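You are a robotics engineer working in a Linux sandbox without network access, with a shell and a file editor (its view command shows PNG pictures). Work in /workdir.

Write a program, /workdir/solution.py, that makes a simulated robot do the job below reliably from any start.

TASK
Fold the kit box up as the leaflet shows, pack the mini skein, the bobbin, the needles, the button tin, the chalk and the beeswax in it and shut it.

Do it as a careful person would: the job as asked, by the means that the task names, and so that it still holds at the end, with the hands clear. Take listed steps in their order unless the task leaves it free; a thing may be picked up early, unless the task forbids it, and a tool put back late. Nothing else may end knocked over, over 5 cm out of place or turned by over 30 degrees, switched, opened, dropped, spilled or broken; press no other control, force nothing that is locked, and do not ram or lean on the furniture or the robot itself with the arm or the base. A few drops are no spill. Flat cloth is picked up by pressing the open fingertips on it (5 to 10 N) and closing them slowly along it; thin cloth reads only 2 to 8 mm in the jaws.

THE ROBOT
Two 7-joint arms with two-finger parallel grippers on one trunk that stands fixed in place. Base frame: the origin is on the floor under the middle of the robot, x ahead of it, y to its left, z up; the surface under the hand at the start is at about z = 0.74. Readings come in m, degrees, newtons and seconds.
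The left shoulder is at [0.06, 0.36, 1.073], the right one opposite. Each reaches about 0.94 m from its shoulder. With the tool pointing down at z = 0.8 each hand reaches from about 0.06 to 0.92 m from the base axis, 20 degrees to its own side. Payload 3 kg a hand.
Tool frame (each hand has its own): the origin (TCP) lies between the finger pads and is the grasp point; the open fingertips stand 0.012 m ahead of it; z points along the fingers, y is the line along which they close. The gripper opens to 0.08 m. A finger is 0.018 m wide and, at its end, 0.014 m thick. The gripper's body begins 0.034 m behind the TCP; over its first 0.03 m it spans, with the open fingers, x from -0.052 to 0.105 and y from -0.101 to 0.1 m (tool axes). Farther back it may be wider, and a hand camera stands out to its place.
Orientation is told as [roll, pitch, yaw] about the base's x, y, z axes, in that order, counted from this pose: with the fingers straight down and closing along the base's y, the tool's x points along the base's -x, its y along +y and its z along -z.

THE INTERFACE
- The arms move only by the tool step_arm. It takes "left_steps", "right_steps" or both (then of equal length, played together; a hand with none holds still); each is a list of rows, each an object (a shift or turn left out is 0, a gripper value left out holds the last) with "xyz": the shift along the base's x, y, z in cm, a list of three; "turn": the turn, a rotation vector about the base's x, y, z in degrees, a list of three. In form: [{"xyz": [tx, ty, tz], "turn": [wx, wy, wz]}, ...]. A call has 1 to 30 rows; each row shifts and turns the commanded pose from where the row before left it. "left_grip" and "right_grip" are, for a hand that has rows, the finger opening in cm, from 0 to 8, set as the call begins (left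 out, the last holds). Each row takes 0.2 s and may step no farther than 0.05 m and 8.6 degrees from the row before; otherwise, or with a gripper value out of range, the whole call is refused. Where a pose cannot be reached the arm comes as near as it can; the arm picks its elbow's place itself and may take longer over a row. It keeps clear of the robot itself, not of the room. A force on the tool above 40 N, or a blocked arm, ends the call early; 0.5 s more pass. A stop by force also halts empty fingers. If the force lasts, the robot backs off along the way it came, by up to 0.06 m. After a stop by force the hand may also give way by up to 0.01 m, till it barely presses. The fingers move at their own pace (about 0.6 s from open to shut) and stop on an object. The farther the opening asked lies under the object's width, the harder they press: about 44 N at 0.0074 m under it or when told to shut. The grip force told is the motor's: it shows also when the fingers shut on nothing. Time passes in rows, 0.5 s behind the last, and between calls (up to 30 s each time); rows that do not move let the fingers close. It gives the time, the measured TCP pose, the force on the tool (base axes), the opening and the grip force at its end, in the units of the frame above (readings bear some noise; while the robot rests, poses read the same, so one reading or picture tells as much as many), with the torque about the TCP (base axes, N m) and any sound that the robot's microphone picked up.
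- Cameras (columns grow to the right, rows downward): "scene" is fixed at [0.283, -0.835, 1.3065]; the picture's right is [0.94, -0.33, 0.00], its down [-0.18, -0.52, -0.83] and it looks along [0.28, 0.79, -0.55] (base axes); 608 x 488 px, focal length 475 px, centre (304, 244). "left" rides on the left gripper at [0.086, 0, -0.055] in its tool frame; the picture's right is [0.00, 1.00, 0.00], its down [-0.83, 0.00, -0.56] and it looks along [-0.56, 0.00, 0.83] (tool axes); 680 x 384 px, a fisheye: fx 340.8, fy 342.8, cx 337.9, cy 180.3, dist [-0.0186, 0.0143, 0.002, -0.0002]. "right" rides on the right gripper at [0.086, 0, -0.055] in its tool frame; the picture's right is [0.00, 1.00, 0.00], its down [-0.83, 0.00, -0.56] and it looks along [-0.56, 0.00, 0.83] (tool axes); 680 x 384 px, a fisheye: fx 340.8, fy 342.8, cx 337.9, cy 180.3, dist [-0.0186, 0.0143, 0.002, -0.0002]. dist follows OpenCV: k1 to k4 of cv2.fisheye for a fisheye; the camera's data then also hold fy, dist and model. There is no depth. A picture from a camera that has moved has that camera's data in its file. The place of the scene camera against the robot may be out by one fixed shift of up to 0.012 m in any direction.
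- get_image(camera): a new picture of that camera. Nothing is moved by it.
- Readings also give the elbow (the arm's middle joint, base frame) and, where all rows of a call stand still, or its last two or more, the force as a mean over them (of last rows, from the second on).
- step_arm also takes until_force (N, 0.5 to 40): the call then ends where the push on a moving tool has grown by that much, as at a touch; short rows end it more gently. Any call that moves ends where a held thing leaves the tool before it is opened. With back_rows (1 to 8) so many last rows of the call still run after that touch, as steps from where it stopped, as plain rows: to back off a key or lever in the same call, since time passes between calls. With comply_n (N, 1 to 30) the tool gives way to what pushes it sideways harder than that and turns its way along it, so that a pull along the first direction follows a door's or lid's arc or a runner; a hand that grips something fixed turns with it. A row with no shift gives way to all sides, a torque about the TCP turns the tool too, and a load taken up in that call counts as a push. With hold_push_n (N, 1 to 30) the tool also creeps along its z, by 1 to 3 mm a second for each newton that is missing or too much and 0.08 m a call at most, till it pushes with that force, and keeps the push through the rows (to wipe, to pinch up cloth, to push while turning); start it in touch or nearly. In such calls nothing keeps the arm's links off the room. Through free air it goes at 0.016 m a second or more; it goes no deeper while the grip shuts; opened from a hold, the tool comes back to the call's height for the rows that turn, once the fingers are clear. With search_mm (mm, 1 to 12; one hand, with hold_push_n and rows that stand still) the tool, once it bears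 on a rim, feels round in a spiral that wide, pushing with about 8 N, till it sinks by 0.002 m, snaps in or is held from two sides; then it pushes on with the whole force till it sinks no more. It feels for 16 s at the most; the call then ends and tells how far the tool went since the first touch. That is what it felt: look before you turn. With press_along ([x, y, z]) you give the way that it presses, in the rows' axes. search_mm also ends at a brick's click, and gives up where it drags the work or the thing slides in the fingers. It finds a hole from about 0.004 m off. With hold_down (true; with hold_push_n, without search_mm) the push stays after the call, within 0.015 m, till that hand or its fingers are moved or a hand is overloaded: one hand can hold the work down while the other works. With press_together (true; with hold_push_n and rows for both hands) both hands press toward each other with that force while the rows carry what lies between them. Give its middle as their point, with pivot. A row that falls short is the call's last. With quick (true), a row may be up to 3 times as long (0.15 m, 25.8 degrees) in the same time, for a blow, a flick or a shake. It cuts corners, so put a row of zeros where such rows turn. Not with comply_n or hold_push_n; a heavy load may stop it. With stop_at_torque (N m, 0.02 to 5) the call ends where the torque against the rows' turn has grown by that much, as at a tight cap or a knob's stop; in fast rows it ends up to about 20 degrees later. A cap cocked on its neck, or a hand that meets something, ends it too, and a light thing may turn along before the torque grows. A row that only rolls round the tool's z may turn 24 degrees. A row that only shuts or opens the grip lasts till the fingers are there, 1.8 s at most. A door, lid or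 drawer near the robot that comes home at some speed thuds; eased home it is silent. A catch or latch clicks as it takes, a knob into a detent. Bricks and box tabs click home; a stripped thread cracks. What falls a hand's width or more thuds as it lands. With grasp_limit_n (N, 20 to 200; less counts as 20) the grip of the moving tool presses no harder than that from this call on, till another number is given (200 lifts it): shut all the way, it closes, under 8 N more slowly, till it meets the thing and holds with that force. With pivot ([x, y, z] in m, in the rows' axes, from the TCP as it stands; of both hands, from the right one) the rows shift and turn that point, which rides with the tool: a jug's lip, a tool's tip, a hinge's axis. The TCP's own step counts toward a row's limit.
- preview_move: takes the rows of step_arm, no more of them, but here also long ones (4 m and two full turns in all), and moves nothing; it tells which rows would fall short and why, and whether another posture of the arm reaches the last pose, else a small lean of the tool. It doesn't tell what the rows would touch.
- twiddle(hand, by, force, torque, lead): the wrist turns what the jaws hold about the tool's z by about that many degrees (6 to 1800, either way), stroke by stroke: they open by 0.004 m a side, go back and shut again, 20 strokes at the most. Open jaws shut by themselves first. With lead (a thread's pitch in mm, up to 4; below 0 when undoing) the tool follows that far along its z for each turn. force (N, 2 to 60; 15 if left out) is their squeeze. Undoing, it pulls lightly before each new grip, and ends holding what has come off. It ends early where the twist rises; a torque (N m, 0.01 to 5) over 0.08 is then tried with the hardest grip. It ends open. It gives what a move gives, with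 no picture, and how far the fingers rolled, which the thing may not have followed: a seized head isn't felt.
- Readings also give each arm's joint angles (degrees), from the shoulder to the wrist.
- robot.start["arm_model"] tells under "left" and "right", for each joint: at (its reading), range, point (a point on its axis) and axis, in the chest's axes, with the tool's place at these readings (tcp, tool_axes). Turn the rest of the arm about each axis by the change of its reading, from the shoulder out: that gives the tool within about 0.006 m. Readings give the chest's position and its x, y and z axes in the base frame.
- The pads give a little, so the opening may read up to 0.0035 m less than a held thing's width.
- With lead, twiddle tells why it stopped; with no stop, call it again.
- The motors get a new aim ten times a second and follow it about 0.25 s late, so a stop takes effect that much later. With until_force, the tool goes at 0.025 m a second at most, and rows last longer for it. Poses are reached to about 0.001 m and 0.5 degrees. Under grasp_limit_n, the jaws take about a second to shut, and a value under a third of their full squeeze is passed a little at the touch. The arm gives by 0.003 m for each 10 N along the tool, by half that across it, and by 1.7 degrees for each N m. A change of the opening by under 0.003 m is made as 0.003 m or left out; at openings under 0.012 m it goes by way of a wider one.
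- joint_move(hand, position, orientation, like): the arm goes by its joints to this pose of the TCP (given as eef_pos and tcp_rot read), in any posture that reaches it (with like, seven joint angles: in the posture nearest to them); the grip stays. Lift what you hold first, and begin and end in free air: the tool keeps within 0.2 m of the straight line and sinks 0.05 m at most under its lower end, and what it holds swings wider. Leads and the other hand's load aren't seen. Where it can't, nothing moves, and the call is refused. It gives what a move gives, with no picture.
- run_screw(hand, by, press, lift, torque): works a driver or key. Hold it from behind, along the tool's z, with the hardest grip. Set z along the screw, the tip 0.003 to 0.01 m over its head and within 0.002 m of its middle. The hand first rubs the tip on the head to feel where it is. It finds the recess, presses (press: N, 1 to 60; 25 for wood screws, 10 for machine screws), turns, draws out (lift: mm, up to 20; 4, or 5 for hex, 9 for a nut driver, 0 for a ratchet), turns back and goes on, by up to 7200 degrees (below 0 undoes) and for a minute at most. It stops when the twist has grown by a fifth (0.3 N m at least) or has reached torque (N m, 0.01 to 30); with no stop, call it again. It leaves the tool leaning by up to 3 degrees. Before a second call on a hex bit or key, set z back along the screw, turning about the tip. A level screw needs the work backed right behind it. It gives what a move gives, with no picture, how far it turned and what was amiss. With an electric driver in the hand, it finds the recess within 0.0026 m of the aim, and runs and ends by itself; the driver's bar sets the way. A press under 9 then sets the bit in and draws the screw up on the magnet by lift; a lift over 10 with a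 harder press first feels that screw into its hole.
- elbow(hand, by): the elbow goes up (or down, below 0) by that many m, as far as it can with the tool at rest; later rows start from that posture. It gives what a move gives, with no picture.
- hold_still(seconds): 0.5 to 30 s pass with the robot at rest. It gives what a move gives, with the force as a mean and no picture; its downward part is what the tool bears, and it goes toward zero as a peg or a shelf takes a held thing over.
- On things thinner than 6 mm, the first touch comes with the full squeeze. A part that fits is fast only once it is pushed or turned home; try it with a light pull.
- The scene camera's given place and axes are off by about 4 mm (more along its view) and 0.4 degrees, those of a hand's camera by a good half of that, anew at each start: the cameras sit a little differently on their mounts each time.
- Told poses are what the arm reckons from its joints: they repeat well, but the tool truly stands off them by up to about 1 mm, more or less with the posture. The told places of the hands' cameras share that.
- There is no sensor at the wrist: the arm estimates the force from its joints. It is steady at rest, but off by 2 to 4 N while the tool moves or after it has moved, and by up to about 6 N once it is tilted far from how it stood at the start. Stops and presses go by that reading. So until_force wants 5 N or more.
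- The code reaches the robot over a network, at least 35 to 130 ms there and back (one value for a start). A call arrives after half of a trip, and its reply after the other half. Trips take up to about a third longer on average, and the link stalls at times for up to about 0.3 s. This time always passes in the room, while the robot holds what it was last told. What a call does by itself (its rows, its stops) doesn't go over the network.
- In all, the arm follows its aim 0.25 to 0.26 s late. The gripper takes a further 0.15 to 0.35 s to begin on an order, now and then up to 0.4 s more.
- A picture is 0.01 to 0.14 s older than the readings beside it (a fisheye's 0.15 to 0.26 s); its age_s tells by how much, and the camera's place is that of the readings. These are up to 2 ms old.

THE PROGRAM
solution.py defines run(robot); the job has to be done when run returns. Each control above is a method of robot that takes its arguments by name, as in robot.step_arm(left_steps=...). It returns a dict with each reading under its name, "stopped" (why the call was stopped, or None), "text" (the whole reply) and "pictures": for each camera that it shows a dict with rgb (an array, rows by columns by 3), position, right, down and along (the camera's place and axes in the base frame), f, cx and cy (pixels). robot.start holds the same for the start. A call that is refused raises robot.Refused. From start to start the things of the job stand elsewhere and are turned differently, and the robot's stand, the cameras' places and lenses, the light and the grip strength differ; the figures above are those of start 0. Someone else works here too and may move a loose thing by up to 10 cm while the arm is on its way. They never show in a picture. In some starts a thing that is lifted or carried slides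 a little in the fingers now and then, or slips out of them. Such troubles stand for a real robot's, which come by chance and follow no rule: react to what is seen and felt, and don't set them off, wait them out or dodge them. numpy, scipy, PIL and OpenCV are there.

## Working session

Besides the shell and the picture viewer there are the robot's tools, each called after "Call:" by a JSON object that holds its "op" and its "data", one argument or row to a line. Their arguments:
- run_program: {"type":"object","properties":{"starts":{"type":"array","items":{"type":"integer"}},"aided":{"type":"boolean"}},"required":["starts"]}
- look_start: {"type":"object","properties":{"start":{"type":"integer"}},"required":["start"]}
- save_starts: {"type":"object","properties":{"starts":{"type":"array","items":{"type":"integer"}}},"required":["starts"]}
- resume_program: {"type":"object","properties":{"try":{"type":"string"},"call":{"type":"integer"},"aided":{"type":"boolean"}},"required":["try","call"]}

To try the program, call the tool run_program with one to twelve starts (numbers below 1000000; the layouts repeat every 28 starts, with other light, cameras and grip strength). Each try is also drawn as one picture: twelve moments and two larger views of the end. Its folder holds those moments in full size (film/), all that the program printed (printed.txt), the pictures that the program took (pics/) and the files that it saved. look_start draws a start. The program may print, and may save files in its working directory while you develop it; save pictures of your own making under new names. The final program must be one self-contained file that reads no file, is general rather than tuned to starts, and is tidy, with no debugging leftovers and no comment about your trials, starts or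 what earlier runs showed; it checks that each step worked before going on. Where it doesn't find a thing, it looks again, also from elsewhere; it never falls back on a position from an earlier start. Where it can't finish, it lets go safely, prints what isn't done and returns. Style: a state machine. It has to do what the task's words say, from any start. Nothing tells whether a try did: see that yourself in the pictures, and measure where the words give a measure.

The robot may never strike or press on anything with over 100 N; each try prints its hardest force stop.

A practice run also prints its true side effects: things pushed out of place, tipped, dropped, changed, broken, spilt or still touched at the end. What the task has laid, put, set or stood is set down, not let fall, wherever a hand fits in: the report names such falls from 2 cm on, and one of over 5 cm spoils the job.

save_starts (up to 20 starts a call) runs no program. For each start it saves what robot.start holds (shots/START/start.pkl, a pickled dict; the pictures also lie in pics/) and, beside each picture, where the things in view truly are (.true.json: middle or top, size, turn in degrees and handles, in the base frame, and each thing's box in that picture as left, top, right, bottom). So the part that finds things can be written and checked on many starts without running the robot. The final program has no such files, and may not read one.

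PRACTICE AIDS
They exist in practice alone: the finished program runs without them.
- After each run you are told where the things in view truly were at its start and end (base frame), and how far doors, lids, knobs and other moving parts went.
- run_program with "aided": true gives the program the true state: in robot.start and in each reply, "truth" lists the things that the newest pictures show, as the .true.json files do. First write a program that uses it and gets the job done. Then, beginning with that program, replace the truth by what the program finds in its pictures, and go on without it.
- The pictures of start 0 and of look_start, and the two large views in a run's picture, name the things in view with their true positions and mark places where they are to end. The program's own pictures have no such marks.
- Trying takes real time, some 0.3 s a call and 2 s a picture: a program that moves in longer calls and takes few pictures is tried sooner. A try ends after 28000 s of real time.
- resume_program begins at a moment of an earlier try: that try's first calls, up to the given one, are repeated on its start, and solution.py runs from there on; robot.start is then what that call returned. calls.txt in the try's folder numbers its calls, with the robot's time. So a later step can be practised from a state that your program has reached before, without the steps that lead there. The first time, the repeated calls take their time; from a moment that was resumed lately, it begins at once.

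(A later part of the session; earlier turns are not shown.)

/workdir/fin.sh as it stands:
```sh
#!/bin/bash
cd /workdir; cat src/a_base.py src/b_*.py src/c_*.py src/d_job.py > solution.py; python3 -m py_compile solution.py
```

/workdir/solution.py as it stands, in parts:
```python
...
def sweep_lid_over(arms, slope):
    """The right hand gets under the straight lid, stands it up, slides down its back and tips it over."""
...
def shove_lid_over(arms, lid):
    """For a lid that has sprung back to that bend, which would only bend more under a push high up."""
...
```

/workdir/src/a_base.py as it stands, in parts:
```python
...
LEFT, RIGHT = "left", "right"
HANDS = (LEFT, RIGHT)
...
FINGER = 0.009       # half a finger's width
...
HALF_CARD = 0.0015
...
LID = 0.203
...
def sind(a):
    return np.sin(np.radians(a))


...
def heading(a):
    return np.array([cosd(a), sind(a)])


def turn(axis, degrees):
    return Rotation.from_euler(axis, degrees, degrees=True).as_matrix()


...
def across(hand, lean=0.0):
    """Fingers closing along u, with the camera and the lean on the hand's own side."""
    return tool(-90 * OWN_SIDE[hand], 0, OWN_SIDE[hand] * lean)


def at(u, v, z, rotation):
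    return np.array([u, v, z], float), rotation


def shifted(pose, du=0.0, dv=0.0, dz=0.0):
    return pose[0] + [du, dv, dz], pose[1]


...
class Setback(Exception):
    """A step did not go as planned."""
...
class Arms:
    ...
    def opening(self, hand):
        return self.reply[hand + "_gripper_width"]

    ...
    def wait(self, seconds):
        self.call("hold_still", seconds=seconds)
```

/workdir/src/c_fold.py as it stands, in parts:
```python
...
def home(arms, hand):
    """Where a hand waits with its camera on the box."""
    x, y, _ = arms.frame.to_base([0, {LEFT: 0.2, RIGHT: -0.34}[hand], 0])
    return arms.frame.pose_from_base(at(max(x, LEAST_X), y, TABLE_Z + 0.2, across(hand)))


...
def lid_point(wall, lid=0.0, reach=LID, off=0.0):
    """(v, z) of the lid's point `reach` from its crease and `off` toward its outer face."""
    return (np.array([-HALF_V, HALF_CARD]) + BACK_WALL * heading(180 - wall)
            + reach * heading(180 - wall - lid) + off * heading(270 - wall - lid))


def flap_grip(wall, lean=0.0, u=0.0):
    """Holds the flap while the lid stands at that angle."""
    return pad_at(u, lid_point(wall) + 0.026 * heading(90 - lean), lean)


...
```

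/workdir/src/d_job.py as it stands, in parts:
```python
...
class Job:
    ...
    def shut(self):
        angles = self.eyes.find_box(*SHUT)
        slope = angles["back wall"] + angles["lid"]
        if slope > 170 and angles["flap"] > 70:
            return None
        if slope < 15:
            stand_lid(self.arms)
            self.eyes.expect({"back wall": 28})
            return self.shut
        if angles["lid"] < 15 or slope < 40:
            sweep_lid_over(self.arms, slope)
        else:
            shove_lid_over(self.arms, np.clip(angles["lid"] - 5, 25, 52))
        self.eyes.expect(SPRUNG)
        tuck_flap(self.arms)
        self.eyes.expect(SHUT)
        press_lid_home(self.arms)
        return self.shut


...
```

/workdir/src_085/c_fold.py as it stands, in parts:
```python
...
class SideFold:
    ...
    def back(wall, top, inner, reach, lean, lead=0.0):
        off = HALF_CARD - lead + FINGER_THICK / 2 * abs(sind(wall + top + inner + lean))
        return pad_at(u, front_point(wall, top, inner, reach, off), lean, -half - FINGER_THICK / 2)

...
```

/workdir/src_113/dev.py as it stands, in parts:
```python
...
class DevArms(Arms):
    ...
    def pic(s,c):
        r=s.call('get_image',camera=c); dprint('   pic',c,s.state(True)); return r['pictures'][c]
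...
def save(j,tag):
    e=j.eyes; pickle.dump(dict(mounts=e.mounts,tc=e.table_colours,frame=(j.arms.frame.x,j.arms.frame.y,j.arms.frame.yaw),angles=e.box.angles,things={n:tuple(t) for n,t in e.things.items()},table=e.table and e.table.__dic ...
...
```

Call:
{"op": "resume_program", "data": {
  "try": "116_start180",
  "call": 364,
  "aided": true
}}

```text
start 180: the program ran to its end; ended at 707 s after 21 calls; force stops 0; side effects: kit front is still touched; kit lid is still touched; kit back is still touched; picture: runs/117_start180/film.png
truly, at the start (base frame, m): kit box middle [0.486, -0.038, 0.741], turned 178.0 degrees; mini skein middle [0.305, 0.254, 0.75], turned -19.0 degrees; kit box inside top [0.486, -0.04, 0.743], turned 178.0 degrees; bobbin middle [0.593, 0.265, 0.75], turned 10.0 degrees; needles middle [0.473, 0.249, 0.748], turned -179.0 degrees; button tin middle [0.401, 0.323, 0.749], turned -37.0 degrees; chalk middle [0.465, 0.413, 0.748], turned -27.0 degrees; beeswax middle [0.627, 0.35, 0.748], turned -91.0 degrees; kit box leaflet middle [0.797, -0.09, 0.873], turned -88.0 degrees; kit box left side middle [0.614, -0.042, 0.741], turned to 0.0 degrees (shut 90.0, open 0.0); kit box left front ear middle [0.618, 0.09, 0.741], turned to -0.0 degrees (shut 90.0, open 0.0); kit box left back ear middle [0.609, -0.175, 0.741], turned to 0.0 degrees (shut 90.0, open 0.0); kit box front wall middle [0.49, 0.095, 0.741], turned to -0.0 degrees (shut 90.0, open 0.0); kit box back wall middle [0.481, -0.171, 0.741], turned to -0.0 degrees (shut 90.0, open 0.0); kit box wall top middle [0.491, 0.125, 0.741], turned to -0.0 degrees (shut 90.0, open 0.0); kit box inner wall middle [0.492, 0.155, 0.741], turned to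 0.0 degrees (shut 90.0, open 0.0)
truly, at the end (base frame, m): kit box middle [0.485, -0.114, 0.741], turned 179.0 degrees; mini skein middle [0.525, -0.174, 0.753], turned -2.0 degrees; kit box inside top [0.485, -0.116, 0.743], turned 179.0 degrees; bobbin middle [0.449, -0.042, 0.753], turned 6.0 degrees; needles middle [0.446, -0.163, 0.751], turned 179.0 degrees; button tin middle [0.448, -0.091, 0.752], turned -41.0 degrees; chalk middle [0.524, -0.102, 0.751], turned 179.0 degrees; beeswax middle [0.525, -0.047, 0.751], turned -120.0 degrees; kit box back wall middle [0.484, -0.22, 0.768], turned to 90.5 degrees (shut 90.0, open 0.0); kit box wall top middle [0.487, -0.011, 0.795], turned to 86.5 degrees (shut 90.0, open 0.0); kit box front wall middle [0.487, -0.007, 0.768], turned to 89.5 degrees (shut 90.0, open 0.0); kit box inner wall middle [0.487, -0.014, 0.769], turned to 92.8 degrees (shut 90.0, open 0.0); kit box left back ear middle [0.556, -0.218, 0.768], turned to 91.1 degrees (shut 90.0, open 0.0); kit box right back ear middle [0.411, -0.215, 0.768], turned to 92.2 degrees (shut 90.0, open 0.0); kit box lid middle [0.485, -0.14, 0.857], turned to 51.5 degrees (shut 90.0, open 0.0); kit box lid flap middle [0.486, -0.038, 0.916], turned to 47.8 degrees (shut 90.0, open 0.0)
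truly, parts that move: kit box left side turns from 90 (shut) to 0 (open) degrees: 0 at the start, 0 to 148 on the way, 89.9 at the end; kit box left front ear turns from 90 (shut) to 0 (open) degrees: -0 at the start, -27.8 to 159.6 on the way, 89.6 at the end; kit box left back ear turns from 90 (shut) to 0 (open) degrees: 0 at the start, -27.9 to 158.2 on the way, 91.1 at the end; kit box front wall turns from 90 (shut) to 0 (open) degrees: -0 at the start, -0 to 90.8 on the way, 89.5 at the end; kit box back wall turns from 90 (shut) to 0 (open) degrees: -0 at the start, -0.4 to 90.5 on the way, 90.5 at the end; kit box wall top turns from 90 (shut) to 0 (open) degrees: -0 at the start, -0 to 98 on the way, 86.5 at the end; kit box inner wall turns from 90 (shut) to 0 (open) degrees: 0 at the start, 0 to 108.8 on the way, 92.8 at the end; kit box right front ear turns from 90 (shut) to 0 (open) degrees: -0 at the start, -27.8 to 158.9 on the way, 89.6 at the end
stopped
END  | -3,-0 y-1 FL=48 LID=52 RW=96 LW=96 WT=86 FW=90 IW=93 RFE=90 BW=90 LS=90 LBE=91 RBE=92
```

```bash
cd /workdir; cat runs/117_start180/log.txt | cut -c1-200
```

```text
683s #365 go_home L 0,199,199 F-0,0,-1 s-0 R 0,-340,200 F-1,1,-0 s-2 | 1,-2 y-0 FL=49 LID=-1 RW=96 LW=96 WT=87 FW=90 IW=92 RFE=90
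   == track 0.3s #367 (0.488,-0.114,0.0) q=0.98 err 0.5,-0.9,0.0 RS=91 LS=90 RFE=91/90 LFE=92 RBE=91 LBE=89 FW=86/90 WT=87/87 IW=92/92 BW=31 LID=0/-1 RW=98/96 LW=98/96 FL=21/49
   pic scene  | -1,1 y-0 FL=49 LID=-1 RW=96 LW=96 WT=87 FW=90 IW=92 RFE=90 BW=31
687s #369 shut R -0,-333,94 F0,1,-0 s5 L 0,115,40 F4,0,1 s16 | -1,-1 y-0 FL=50 LS=90
693s #370 shut R -0,-118,64 F-1,0,1 s0 | -1,-0 y-0 LID=4 WT=86 IW=93 BW=88 LBE=90 RBE=92
   pic scene  | -1,-0 y-0 FL=50 LID=4 RW=96 LW=96 WT=86 FW=90 IW=93 RFE=90 BW=88 LS=90 LBE=90 RBE=92
694s #372 shut R 0,-117,42 F-0,-1,0 s0 | -1,-0 y-0 LID=3 BW=89
695s #373 lean30 R 1,-116,43 F-1,-1,-0 s0 | -1,-0 y-0 LID=7 BW=90
697s #374 lean25 R 0,-117,42 F-0,-2,1 s0 | -2,-0 y-1 LID=12
698s #375 lean20 R 0,-117,42 F-1,-3,1 s1 | -2,-0 y-1 LID=18 LBE=91
699s #376 lean15 R 0,-118,43 F-1,-2,1 s1 | -2,1 y-1 LID=23
700s #377 lean10 R 1,-117,43 F-2,-2,1 s3 | -2,1 y-1 LID=30
701s #378 lean5 R 0,-117,43 F-0,-1,1 s5 | -3,1 y-1 LID=36
702s #379 lean0 R 0,-118,43 F-1,-3,1 s7 | -3,-0 y-1 LID=42
   pic scene  | -3,-0 y-1 FL=50 LID=42 RW=96 LW=96 WT=86 FW=90 IW=93 RFE=90 BW=90 LS=90 LBE=91 RBE=92
704s #381 r-0.015 R 0,-117,40 F-1,-2,3 s7 | -3,-0 y-1 LID=44
705s #382 r-0.018 R 0,-117,37 F-2,-2,3 s7 | -3,-0 y-1 LID=47
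706s #383 r-0.021 R 0,-117,34 F-1,-2,3 s7 | -3,-0 y-1 FL=48 LID=50
707s #384 r-0.024 R 0,-117,31 F-1,-2,4 s7 | -3,-0 y-1 LID=52
   pic scene  | -3,-0 y-1 FL=48 LID=52 RW=96 LW=96 WT=86 FW=90 IW=93 RFE=90 BW=90 LS=90 LBE=91 RBE=92
*** stopped
*** END  | -3,-0 y-1 FL=48 LID=52 RW=96 LW=96 WT=86 FW=90 IW=93 RFE=90 BW=90 LS=90 LBE=91 RBE=92
```

```bash
cd /workdir; ls runs/117_start180/pics/*scene.png | tail -3; python3 -c "
from PIL import Image
import glob
f=sorted(glob.glob('runs/117_start180/pics/*scene.png'))[-1]
im=Image.open(f); im.resize((912,732)).save('/tmp/m.png')"
```

```text
runs/117_start180/pics/420_scene.png
runs/117_start180/pics/429_scene.png
runs/117_start180/pics/434_scene.png
```

View /tmp/m.png

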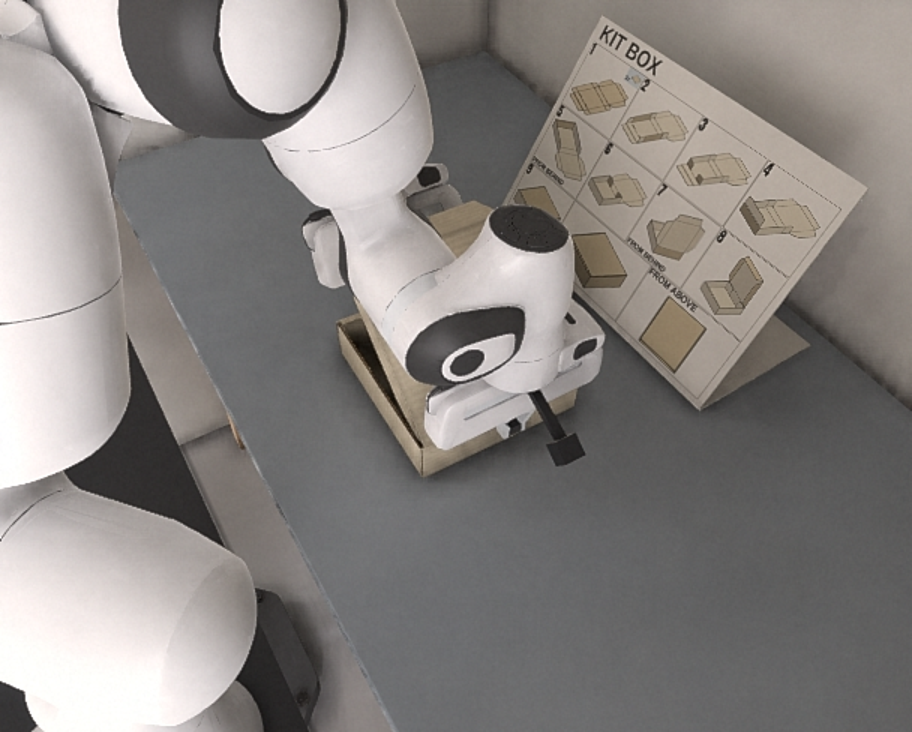

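```bash
cd /workdir; cat > src/c_shut.py <<'E'


# ---------------------------------------------------------------------------------- shutting

PALM_LID = 62        # how far the upright right hand's palm holds the lid shut


def front_finger(v, z, lean):
    """The left hand's shut fingers before the front wall."""
    return at(0, v, z, across(LEFT, lean))


def back_finger(wall, reach, lean=35):
    """The right hand's shut fingers on the outer face of the straight lid, `reach` from its
    crease (below 0: on the back wall), or under its end while it is low."""
    if wall + lean < 90:
        place = lid_point(wall, 0, LID, 0.002) - 0.011 * heading(lean) - 0.02 * heading(90 + lean)
    else:
        place = lid_point(wall, 0, reach, 0.002 + FINGER * abs(sind(wall + lean)))
    return at(0, *place, across(RIGHT, lean))


def palm_on_lid(lid):
    """The right fingers back the back wall while the palm's edge holds the lid at that angle."""
    (tip, rotation), crease = back_finger(90, -0.033, 0), np.array([0, *lid_point(90, 0, 0)])
    swing = turn("x", PALM_LID - lid)
    return crease + swing @ (tip - crease), swing @ rotation


def barring():
    """The left hand's way down to where it keeps the tray from sliding."""
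    return [front_finger(*place) for place in ((0.17, 0.09, 20), (0.125, 0.04, 35), (0.116, 0.04, 35))]


def stand_lid(arms):
    """Holds the lid up by its flap until the crease keeps it high enough for a hand to get under."""
    def grip(wall):
        return flap_grip(wall, np.clip(wall - 45, 0, 40))

    arms.move({RIGHT: [shifted(grip(0), dv=-0.01, dz=0.09), shifted(grip(0), dv=-0.01)], LEFT: barring()}, {LEFT: 0})
    arms.move({RIGHT: [grip(0)] * 7}, {RIGHT: 0})
    if not 0.001 < arms.opening(RIGHT) < 0.006:
        raise Setback("the flap is not in the jaws")
    arms.move({RIGHT: [grip(wall) for wall in (*range(5, 95, 5), 90, 90)]}, step=0.025)
    arms.wait(10)
    arms.move({RIGHT: [grip(wall) for wall in range(85, 35, -5)]}, step=0.025)
    arms.move({RIGHT: [grip(40)] * 3 + [shifted(grip(40), dz=0.065), home(arms, RIGHT)],
               LEFT: [*barring()[::-1], home(arms, LEFT)]}, {RIGHT: 0.05})


def sweep_lid_up(arms, slope):
    """The right hand gets under the straight lid, stands it up and slides down its back."""
    under = back_finger(slope - 4, LID)
    arms.move({RIGHT: [shifted(under, dv=-0.08, dz=0.17), shifted(under, dv=-0.07), under], LEFT: barring()},
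              dict.fromkeys(HANDS, 0))
    arms.move({RIGHT: [back_finger(wall, LID - 0.02) for wall in np.linspace(slope + 3, 88, 7)]
               + [back_finger(89, reach) for reach in (0.01, -0.012)]}, step=0.02)


def shove_lid_up(arms):
    """For a lid that has sprung back bent: the right hand pushes the back wall upright."""
    behind = back_finger(89, -0.012)
    arms.move({RIGHT: [shifted(behind, dv=-0.27, dz=0.15), shifted(behind, dv=-0.22)], LEFT: barring()},
              dict.fromkeys(HANDS, 0))
    arms.move({RIGHT: [shifted(behind, dv=-0.06)]}, step=0.015)
    arms.move({RIGHT: [behind]}, step=0.003)


def tuck_flap(arms):
    """The right hand tips the lid over. The left fingers' corner rubs up the flap's face, which
    keeps the lid against the right palm, and bends it in behind the front wall."""
    def tuck(lid, flap, reach, gap=0.0):
        way = 90 - lid - flap
        corner = lid_point(90, lid) + reach * heading(way) + (HALF_CARD + gap) * heading(way + 90)
        v, z = corner + FINGER * heading(-20)
        return front_finger(v, max(z, 0.066), 20)

    arms.move({RIGHT: [back_finger(90, *place) for place in np.linspace((-0.012, 35), (-0.03, 0), 20)]})
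    way_up = (0.14, 0.045, 22), (0.16, 0.06, 15), (0.165, 0.08, 15), (0.165, 0.125, 20), (0.165, 0.125, 20)
    arms.move({LEFT: [front_finger(*place) for place in way_up] + [tuck(70, 48, 0.037, 0.02)],
               RIGHT: [palm_on_lid(lid) for lid in (62, 64, 66, 66, 72)]})
    arms.move({LEFT: [tuck(70, flap, np.interp(flap, [45, 90], [0.037, 0.022])) for flap in range(45, 115, 5)]},
              step=0.005)
    lids = [*range(73, 85), 84, 84]
    arms.move({LEFT: [tuck(lid - 2, 190 - lid, 0.02) for lid in lids], RIGHT: [palm_on_lid(lid) for lid in lids]})
    arms.move({LEFT: [front_finger(0.14, 0.075, 20), front_finger(0.16, 0.12, 10), home(arms, LEFT)]})


def press_lid_home(arms):
    arms.move({RIGHT: [palm_on_lid(lid) for lid in range(85, 94)]})
    arms.wait(10)
    arms.move({RIGHT: [shifted(palm_on_lid(93), dv=-0.015, dz=0.015)]}, step=0.004)
    arms.move({RIGHT: [shifted(palm_on_lid(93), dv=-0.05, dz=0.08), home(arms, RIGHT)]})
E
python3 - <<'E'
def sub(f,a,b):
    s=open(f).read(); assert s.count(a)==1,(f,a,s.count(a)); open(f,'w').write(s.replace(a,b))
sub('src/d_job.py','sweep_lid_over(self.arms, slope)','sweep_lid_up(self.arms, slope)')
sub('src/d_job.py','shove_lid_over(self.arms, np.clip(angles["lid"] - 5, 25, 52))','shove_lid_up(self.arms)')
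E
python3 v/fake.py 12 14 16 v | grep "shut\|==="
cat > /tmp/x.py <<'E'
_m=DevArms.move
def move(s,paths,*a,**k):
    n=max(len(p) for p in paths.values())
    if n<9: return _m(s,paths,*a,**k)
    for i in range(0,n,4):
        _m(s,{h:p[min(i,len(p)-1):i+4] for h,p in paths.items()},*a,tag=sys._getframe(1).f_code.co_name[:8],**k)
DevArms.move=move
_t=tuck_flap
def tuck_flap(a): a.pic("scene"); _t(a)
_p=press_lid_home
def press_lid_home(a): _p(a); a.wait(5); raise Stop
E
python3 res.py runs/116_start180/state_364_shut.pkl "$(cat /tmp/x.py)"
```

```text
The box is folded, packed and shut.
=== layout 12 t=678
  shut.go_home                     gap 389 wrist/fore el 0.31 leaf 9000 wall 171 L: q4 38 e0 s-0 R: q4 25 e0 s9
  shut.stand_lid                   gap 96 fore/hand el 0.31 leaf 9000 wall 171 L: q4 35 e0 s-0 R: q4 23 e0 s-1
  shut.sweep_lid_up                gap 244 fore/fore el 0.30 leaf 9000 wall 178 L: q4 35 e0 s13 R: q4 26 e0 s0
  shut.tuck_flap                   gap 89 flange/wrist el 0.31 leaf 9000 wall 173 R: q4 29 e0 s24 L: q4 36 e0 s-0
  shut.press_lid_home              gap 99 flange/flange el 0.31 leaf 9000 wall 602 R: q4 22 e0 s9
The box is folded, packed and shut.
=== layout 14 t=678
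  shut.go_home                     gap 390 wrist/fore el 0.31 leaf 196 wall 172 L: q4 39 e0 s-1 R: q4 26 e0 s9
  shut.stand_lid                   gap 97 fore/hand el 0.31 leaf 130 wall 172 L: q4 35 e0 s-0 R: q4 24 e0 s-1
  shut.sweep_lid_up                gap 245 fore/fore el 0.30 leaf 109 wall 179 L: q4 35 e0 s13 R: q4 27 e0 s0
  shut.tuck_flap                   gap 89 flange/wrist el 0.31 leaf 109 wall 174 R: q4 30 e0 s24 L: q4 36 e0 s-1
  shut.press_lid_home              gap 99 flange/flange el 0.31 leaf 112 wall 602 R: q4 23 e0 s9
The box is folded, packed and shut.
=== layout 16 t=702
  shut.go_home                     gap 403 wrist/fore el 0.29 leaf 9000 wall 239 L: q4 52 e0 s-2 R: q4 40 e0 s5
  shut.stand_lid                   gap 121 fore/hand el 0.31 leaf 9000 wall 220 L: q4 48 e0 s-1 R: q4 38 e0 s0
  shut.sweep_lid_up                gap 246 flange/flange el 0.30 leaf 9000 wall 232 L: q4 49 e0 s17 R: q4 40 e0 s-2
  shut.tuck_flap                   gap 89 flange/wrist el 0.29 leaf 9000 wall 250 R: q4 42 e0 s23 L: q4 49 e0 s-2
  shut.press_lid_home              gap 99 flange/flange el 0.28 leaf 9000 wall 651 R: q4 37 e0 s5
resume at call 364
```

Call:
{"op": "resume_program", "data": {
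  "try": "116_start180",
  "call": 364,
  "aided": true
}}

```text
start 180: the program ran to its end; ended at 739 s after 30 calls; force stops 0; side effects: none; picture: runs/118_start180/film.png
truly, at the start (base frame, m): kit box middle [0.486, -0.038, 0.741], turned 178.0 degrees; mini skein middle [0.305, 0.254, 0.75], turned -19.0 degrees; kit box inside top [0.486, -0.04, 0.743], turned 178.0 degrees; bobbin middle [0.593, 0.265, 0.75], turned 10.0 degrees; needles middle [0.473, 0.249, 0.748], turned -179.0 degrees; button tin middle [0.401, 0.323, 0.749], turned -37.0 degrees; chalk middle [0.465, 0.413, 0.748], turned -27.0 degrees; beeswax middle [0.627, 0.35, 0.748], turned -91.0 degrees; kit box leaflet middle [0.797, -0.09, 0.873], turned -88.0 degrees; kit box left side middle [0.614, -0.042, 0.741], turned to 0.0 degrees (shut 90.0, open 0.0); kit box left front ear middle [0.618, 0.09, 0.741], turned to -0.0 degrees (shut 90.0, open 0.0); kit box left back ear middle [0.609, -0.175, 0.741], turned to 0.0 degrees (shut 90.0, open 0.0); kit box front wall middle [0.49, 0.095, 0.741], turned to -0.0 degrees (shut 90.0, open 0.0); kit box back wall middle [0.481, -0.171, 0.741], turned to -0.0 degrees (shut 90.0, open 0.0); kit box wall top middle [0.491, 0.125, 0.741], turned to -0.0 degrees (shut 90.0, open 0.0); kit box inner wall middle [0.492, 0.155, 0.741], turned to 0.0 degrees (shut 90.0, open 0.0)
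truly, at the end (base frame, m): kit box middle [0.484, -0.109, 0.741], turned 179.0 degrees; mini skein middle [0.523, -0.169, 0.753], turned -2.0 degrees; kit box inside top [0.484, -0.111, 0.743], turned 179.0 degrees; bobbin middle [0.448, -0.038, 0.753], turned 6.0 degrees; needles middle [0.445, -0.158, 0.751], turned 179.0 degrees; button tin middle [0.447, -0.087, 0.752], turned -41.0 degrees; chalk middle [0.523, -0.098, 0.751], turned 179.0 degrees; beeswax middle [0.523, -0.043, 0.751], turned -120.0 degrees; kit box wall top middle [0.486, -0.006, 0.795], turned to 86.5 degrees (shut 90.0, open 0.0); kit box front wall middle [0.486, -0.003, 0.768], turned to 89.5 degrees (shut 90.0, open 0.0); kit box inner wall middle [0.486, -0.01, 0.769], turned to 92.7 degrees (shut 90.0, open 0.0); kit box lid middle [0.484, -0.116, 0.791], turned to 94.1 degrees (shut 90.0, open 0.0); kit box left lid wing middle [0.579, -0.115, 0.77], turned to 95.9 degrees (shut 90.0, open 0.0); kit box right lid wing middle [0.389, -0.112, 0.77], turned to 96.2 degrees (shut 90.0, open 0.0); kit box left side middle [0.586, -0.111, 0.768], turned to 89.8 degrees (shut 90.0, open 0.0); kit box right side middle [0.382, -0.108, 0.768], turned to 89.7 degrees (shut 90.0, open 0.0)
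truly, parts that move: kit box left side turns from 90 (shut) to 0 (open) degrees: 0 at the start, 0 to 89.9 on the way, 89.8 at the end; kit box left front ear turns from 90 (shut) to 0 (open) degrees: -0 at the start, -0 to -0 on the way, -0 at the end; kit box left back ear turns from 90 (shut) to 0 (open) degrees: 0 at the start, 0 to 91.3 on the way, 89.5 at the end; kit box front wall turns from 90 (shut) to 0 (open) degrees: -0 at the start, -0 to 89.5 on the way, 89.5 at the end; kit box back wall turns from 90 (shut) to 0 (open) degrees: -0 at the start, -0 to 90.5 on the way, 87.8 at the end; kit box wall top turns from 90 (shut) to 0 (open) degrees: -0 at the start, -0 to 86.7 on the way, 86.5 at the end; kit box inner wall turns from 90 (shut) to 0 (open) degrees: 0 at the start, 0 to 92.7 on the way, 92.7 at the end; kit box lid flap turns from 90 (shut) to 0 (open) degrees: 49.1 at the start, 48.6 to 113.5 on the way, 85.7 at the end
stopped
END  | -4,5 y-1 FL=86 LID=94 RW=96 LW=96 WT=86 FW=90 IW=93 RFE=90 BW=88 LS=90 LBE=90 RBE=90 RS=90
```

```bash
cd /workdir; cat runs/118_start180/log.txt | cut -c1-200
```

```text
=== shut #364
683s #365 go_home L 0,199,199 F-0,0,-1 s-0 R 0,-340,200 F-1,1,-0 s-2 | 1,-2 y-0 FL=49 LID=-1 RW=96 LW=96 WT=87 FW=90 IW=92 RFE=90
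   == track 0.3s #367 (0.488,-0.114,0.1) q=0.98 err 0.6,-1.0,0.1 RS=91 LS=90 RFE=91/90 LFE=92 RBE=91 LBE=89 FW=86/90 WT=87/87 IW=92/92 BW=31/31 LID=0/-1 RW=98/96 LW=98/96 FL=21/49
686s #368 sweep_lid_ R -0,-333,93 F-1,1,-1 s5 L -0,116,40 F4,0,2 s15 | -1,-0 y-0 FL=50 LID=0 IW=93 BW=31 LS=90
689s #369 sweep_li R -0,-230,201 F-1,0,0 s-1 | -1,-0 y-0 FL=49 LID=3
693s #370 sweep_li R -0,-117,63 F-1,-0,0 s0 | -1,-0 y-0 LID=4 BW=88 LBE=90 RBE=92
694s #371 sweep_li R -1,-117,41 F-1,-0,1 s0 | -1,-0 y-0 WT=86
   pic scene  | -1,-0 y-0 FL=49 LID=4 RW=96 LW=96 WT=86 FW=90 IW=93 RFE=90 BW=88 LS=90 LBE=90 RBE=92
695s #373 tuck_fla R 1,-116,39 F-2,0,1 s0 | -2,-0 y-0 LID=8 BW=90
697s #374 tuck_fla R 1,-117,36 F-1,-2,2 s1 | -3,-0 y-1 LID=16
698s #375 tuck_fla R 0,-117,32 F-0,-3,2 s2 | -3,-0 y-1 LID=28 LBE=91
699s #376 tuck_fla R 1,-117,28 F-1,-2,3 s4 | -3,-0 y-1 LID=42
701s #377 tuck_fla R 1,-118,25 F-0,-2,3 s8 | -3,-0 y-1 LID=56
703s #378 tuck_flap L 1,135,122 F1,1,1 s2 R -0,-122,23 F-1,0,2 s15 | -4,4 y-1 LID=70
705s #379 tuck_fla L 0,118,101 F2,3,1 s3 | -4,3 y-1 FL=69 LID=69 LBE=90
706s #380 tuck_fla L 0,108,99 F2,4,-0 s3 | -4,3 y-1 FL=88 LID=68
708s #381 tuck_fla L 0,99,99 F2,4,1 s3 | -4,3 y-1 FL=104 LID=67
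709s #382 tuck_fla L 0,95,98 F0,5,0 s3 | -4,3 y-1 FL=111
710s #383 tuck_fla L 1,97,87 F2,4,0 s3 R 1,-125,26 F-1,-5,4 s18 | -4,4 y-1 FL=114 LID=70
711s #384 tuck_fla L 0,100,73 F2,4,-0 s3 R 1,-127,27 F-0,-3,6 s20 | -4,4 y-1 FL=111 LID=75
713s #385 tuck_fla L -0,102,65 F2,4,1 s4 R 1,-129,30 F-1,-3,8 s23 | -4,4 y-1 FL=109 LID=77
714s #386 tuck_fla L -0,102,65 F2,4,1 s4 R 1,-129,30 F-1,-3,8 s23 | -4,4 y-1 
715s #387 tuck_flap L 0,200,199 F1,0,-1 s-0 | -4,4 y-1 LID=81 RS=90
717s #388 press_li R 0,-130,29 F-3,-2,3 s26 | -4,4 y-1 LID=88 BW=89
718s #389 press_li R -0,-132,31 F-1,-1,2 s29 | -4,4 y-1 LID=93 BW=88
719s #390 press_li R 0,-132,32 F-1,-1,4 s30 | -4,5 y-1 LID=94
730s #391 press_lid_ L 0,200,199 F0,1,1 s-0 R 0,-132,32 F-1,-1,4 s30 | -4,5 y-1 
731s #392 press_lid_ R 0,-148,46 F-2,0,0 s29 | -4,5 y-1 RBE=90
733s #393 press_lid_ R -0,-339,200 F-1,0,1 s10 | -4,5 y-1 FL=86
739s #394 press_lid_ L 0,200,200 F0,1,-0 s-0 R -0,-340,200 F-1,-1,1 s10 | -4,5 y-1 
*** stopped
*** END  | -4,5 y-1 FL=86 LID=94 RW=96 LW=96 WT=86 FW=90 IW=93 RFE=90 BW=88 LS=90 LBE=90 RBE=90 RS=90
```

```bash
cd /workdir && ls && wc -l src/*.py && cat src/c_shut.py
```

```text
__pycache__
e.py
e_prev.py
fin.sh
geo.py
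kin.py
lg.sh
lib.py
mk.sh
mont.py
packonly.py
pics
res.py
runs
shots
solution.py
src
src_083
src_085
src_110
src_113
start0
steps.py
v
  314 src/a_base.py
  247 src/b_vision.py
  118 src/b_vision2.py
  412 src/c_fold.py
   95 src/c_pack.py
  117 src/c_plan.py
   93 src/c_shut.py
  362 src/d_job.py
  105 src/dev.py
 1863 total


# ---------------------------------------------------------------------------------- shutting

PALM_LID = 62        # how far the upright right hand's palm holds the lid shut


def front_finger(v, z, lean):
    """The left hand's shut fingers before the front wall."""
    return at(0, v, z, across(LEFT, lean))


def back_finger(wall, reach, lean=35):
    """The right hand's shut fingers on the outer face of the straight lid, `reach` from its
    crease (below 0: on the back wall), or under its end while it is low."""
    if wall + lean < 90:
        place = lid_point(wall, 0, LID, 0.002) - 0.011 * heading(lean) - 0.02 * heading(90 + lean)
    else:
        place = lid_point(wall, 0, reach, 0.002 + FINGER * abs(sind(wall + lean)))
    return at(0, *place, across(RIGHT, lean))


def palm_on_lid(lid):
    """The right fingers back the back wall while the palm's edge holds the lid at that angle."""
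    (tip, rotation), crease = back_finger(90, -0.033, 0), np.array([0, *lid_point(90, 0, 0)])
    swing = turn("x", PALM_LID - lid)
    return crease + swing @ (tip - crease), swing @ rotation


def barring():
    """The left hand's way down to where it keeps the tray from sliding."""
    return [front_finger(*place) for place in ((0.17, 0.09, 20), (0.125, 0.04, 35), (0.116, 0.04, 35))]


def stand_lid(arms):
    """Holds the lid up by its flap until the crease keeps it high enough for a hand to get under."""
    def grip(wall):
        return flap_grip(wall, np.clip(wall - 45, 0, 40))

    arms.move({RIGHT: [shifted(grip(0), dv=-0.01, dz=0.09), shifted(grip(0), dv=-0.01)], LEFT: barring()}, {LEFT: 0})
    arms.move({RIGHT: [grip(0)] * 7}, {RIGHT: 0})
    if not 0.001 < arms.opening(RIGHT) < 0.006:
        raise Setback("the flap is not in the jaws")
    arms.move({RIGHT: [grip(wall) for wall in (*range(5, 95, 5), 90, 90)]}, step=0.025)
    arms.wait(10)
    arms.move({RIGHT: [grip(wall) for wall in range(85, 35, -5)]}, step=0.025)
    arms.move({RIGHT: [grip(40)] * 3 + [shifted(grip(40), dz=0.065), home(arms, RIGHT)],
               LEFT: [*barring()[::-1], home(arms, LEFT)]}, {RIGHT: 0.05})


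def sweep_lid_up(arms, slope):
    """The right hand gets under the straight lid, stands it up and slides down its back."""
    under = back_finger(slope - 4, LID)
    arms.move({RIGHT: [shifted(under, dv=-0.08, dz=0.17), shifted(under, dv=-0.07), under], LEFT: barring()},
              dict.fromkeys(HANDS, 0))
    arms.move({RIGHT: [back_finger(wall, LID - 0.02) for wall in np.linspace(slope + 3, 88, 7)]
               + [back_finger(89, reach) for reach in (0.01, -0.012)]}, step=0.02)


def shove_lid_up(arms):
    """For a lid that has sprung back bent: the right hand pushes the back wall upright."""
    behind = back_finger(89, -0.012)
    arms.move({RIGHT: [shifted(behind, dv=-0.27, dz=0.15), shifted(behind, dv=-0.22)], LEFT: barring()},
              dict.fromkeys(HANDS, 0))
    arms.move({RIGHT: [shifted(behind, dv=-0.06)]}, step=0.015)
    arms.move({RIGHT: [behind]}, step=0.003)


def tuck_flap(arms):
    """The right hand tips the lid over. The left fingers' corner rubs up the flap's face, which
    keeps the lid against the right palm, and bends it in behind the front wall."""
    def tuck(lid, flap, reach, gap=0.0):
        way = 90 - lid - flap
        corner = lid_point(90, lid) + reach * heading(way) + (HALF_CARD + gap) * heading(way + 90)
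        v, z = corner + FINGER * heading(-20)
        return front_finger(v, max(z, 0.066), 20)

    arms.move({RIGHT: [back_finger(90, *place) for place in np.linspace((-0.012, 35), (-0.03, 0), 20)]})
    way_up = (0.14, 0.045, 22), (0.16, 0.06, 15), (0.165, 0.08, 15), (0.165, 0.125, 20), (0.165, 0.125, 20)
    arms.move({LEFT: [front_finger(*place) for place in way_up] + [tuck(70, 48, 0.037, 0.02)],
               RIGHT: [palm_on_lid(lid) for lid in (62, 64, 66, 66, 72)]})
    arms.move({LEFT: [tuck(70, flap, np.interp(flap, [45, 90], [0.037, 0.022])) for flap in range(45, 115, 5)]},
              step=0.005)
    lids = [*range(73, 85), 84, 84]
    arms.move({LEFT: [tuck(lid - 2, 190 - lid, 0.02) for lid in lids], RIGHT: [palm_on_lid(lid) for lid in lids]})
    arms.move({LEFT: [front_finger(0.14, 0.075, 20), front_finger(0.16, 0.12, 10), home(arms, LEFT)]})


def press_lid_home(arms):
    arms.move({RIGHT: [palm_on_lid(lid) for lid in range(85, 94)]})
    arms.wait(10)
    arms.move({RIGHT: [shifted(palm_on_lid(93), dv=-0.015, dz=0.015)]}, step=0.004)
    arms.move({RIGHT: [shifted(palm_on_lid(93), dv=-0.05, dz=0.08), home(arms, RIGHT)]})
```

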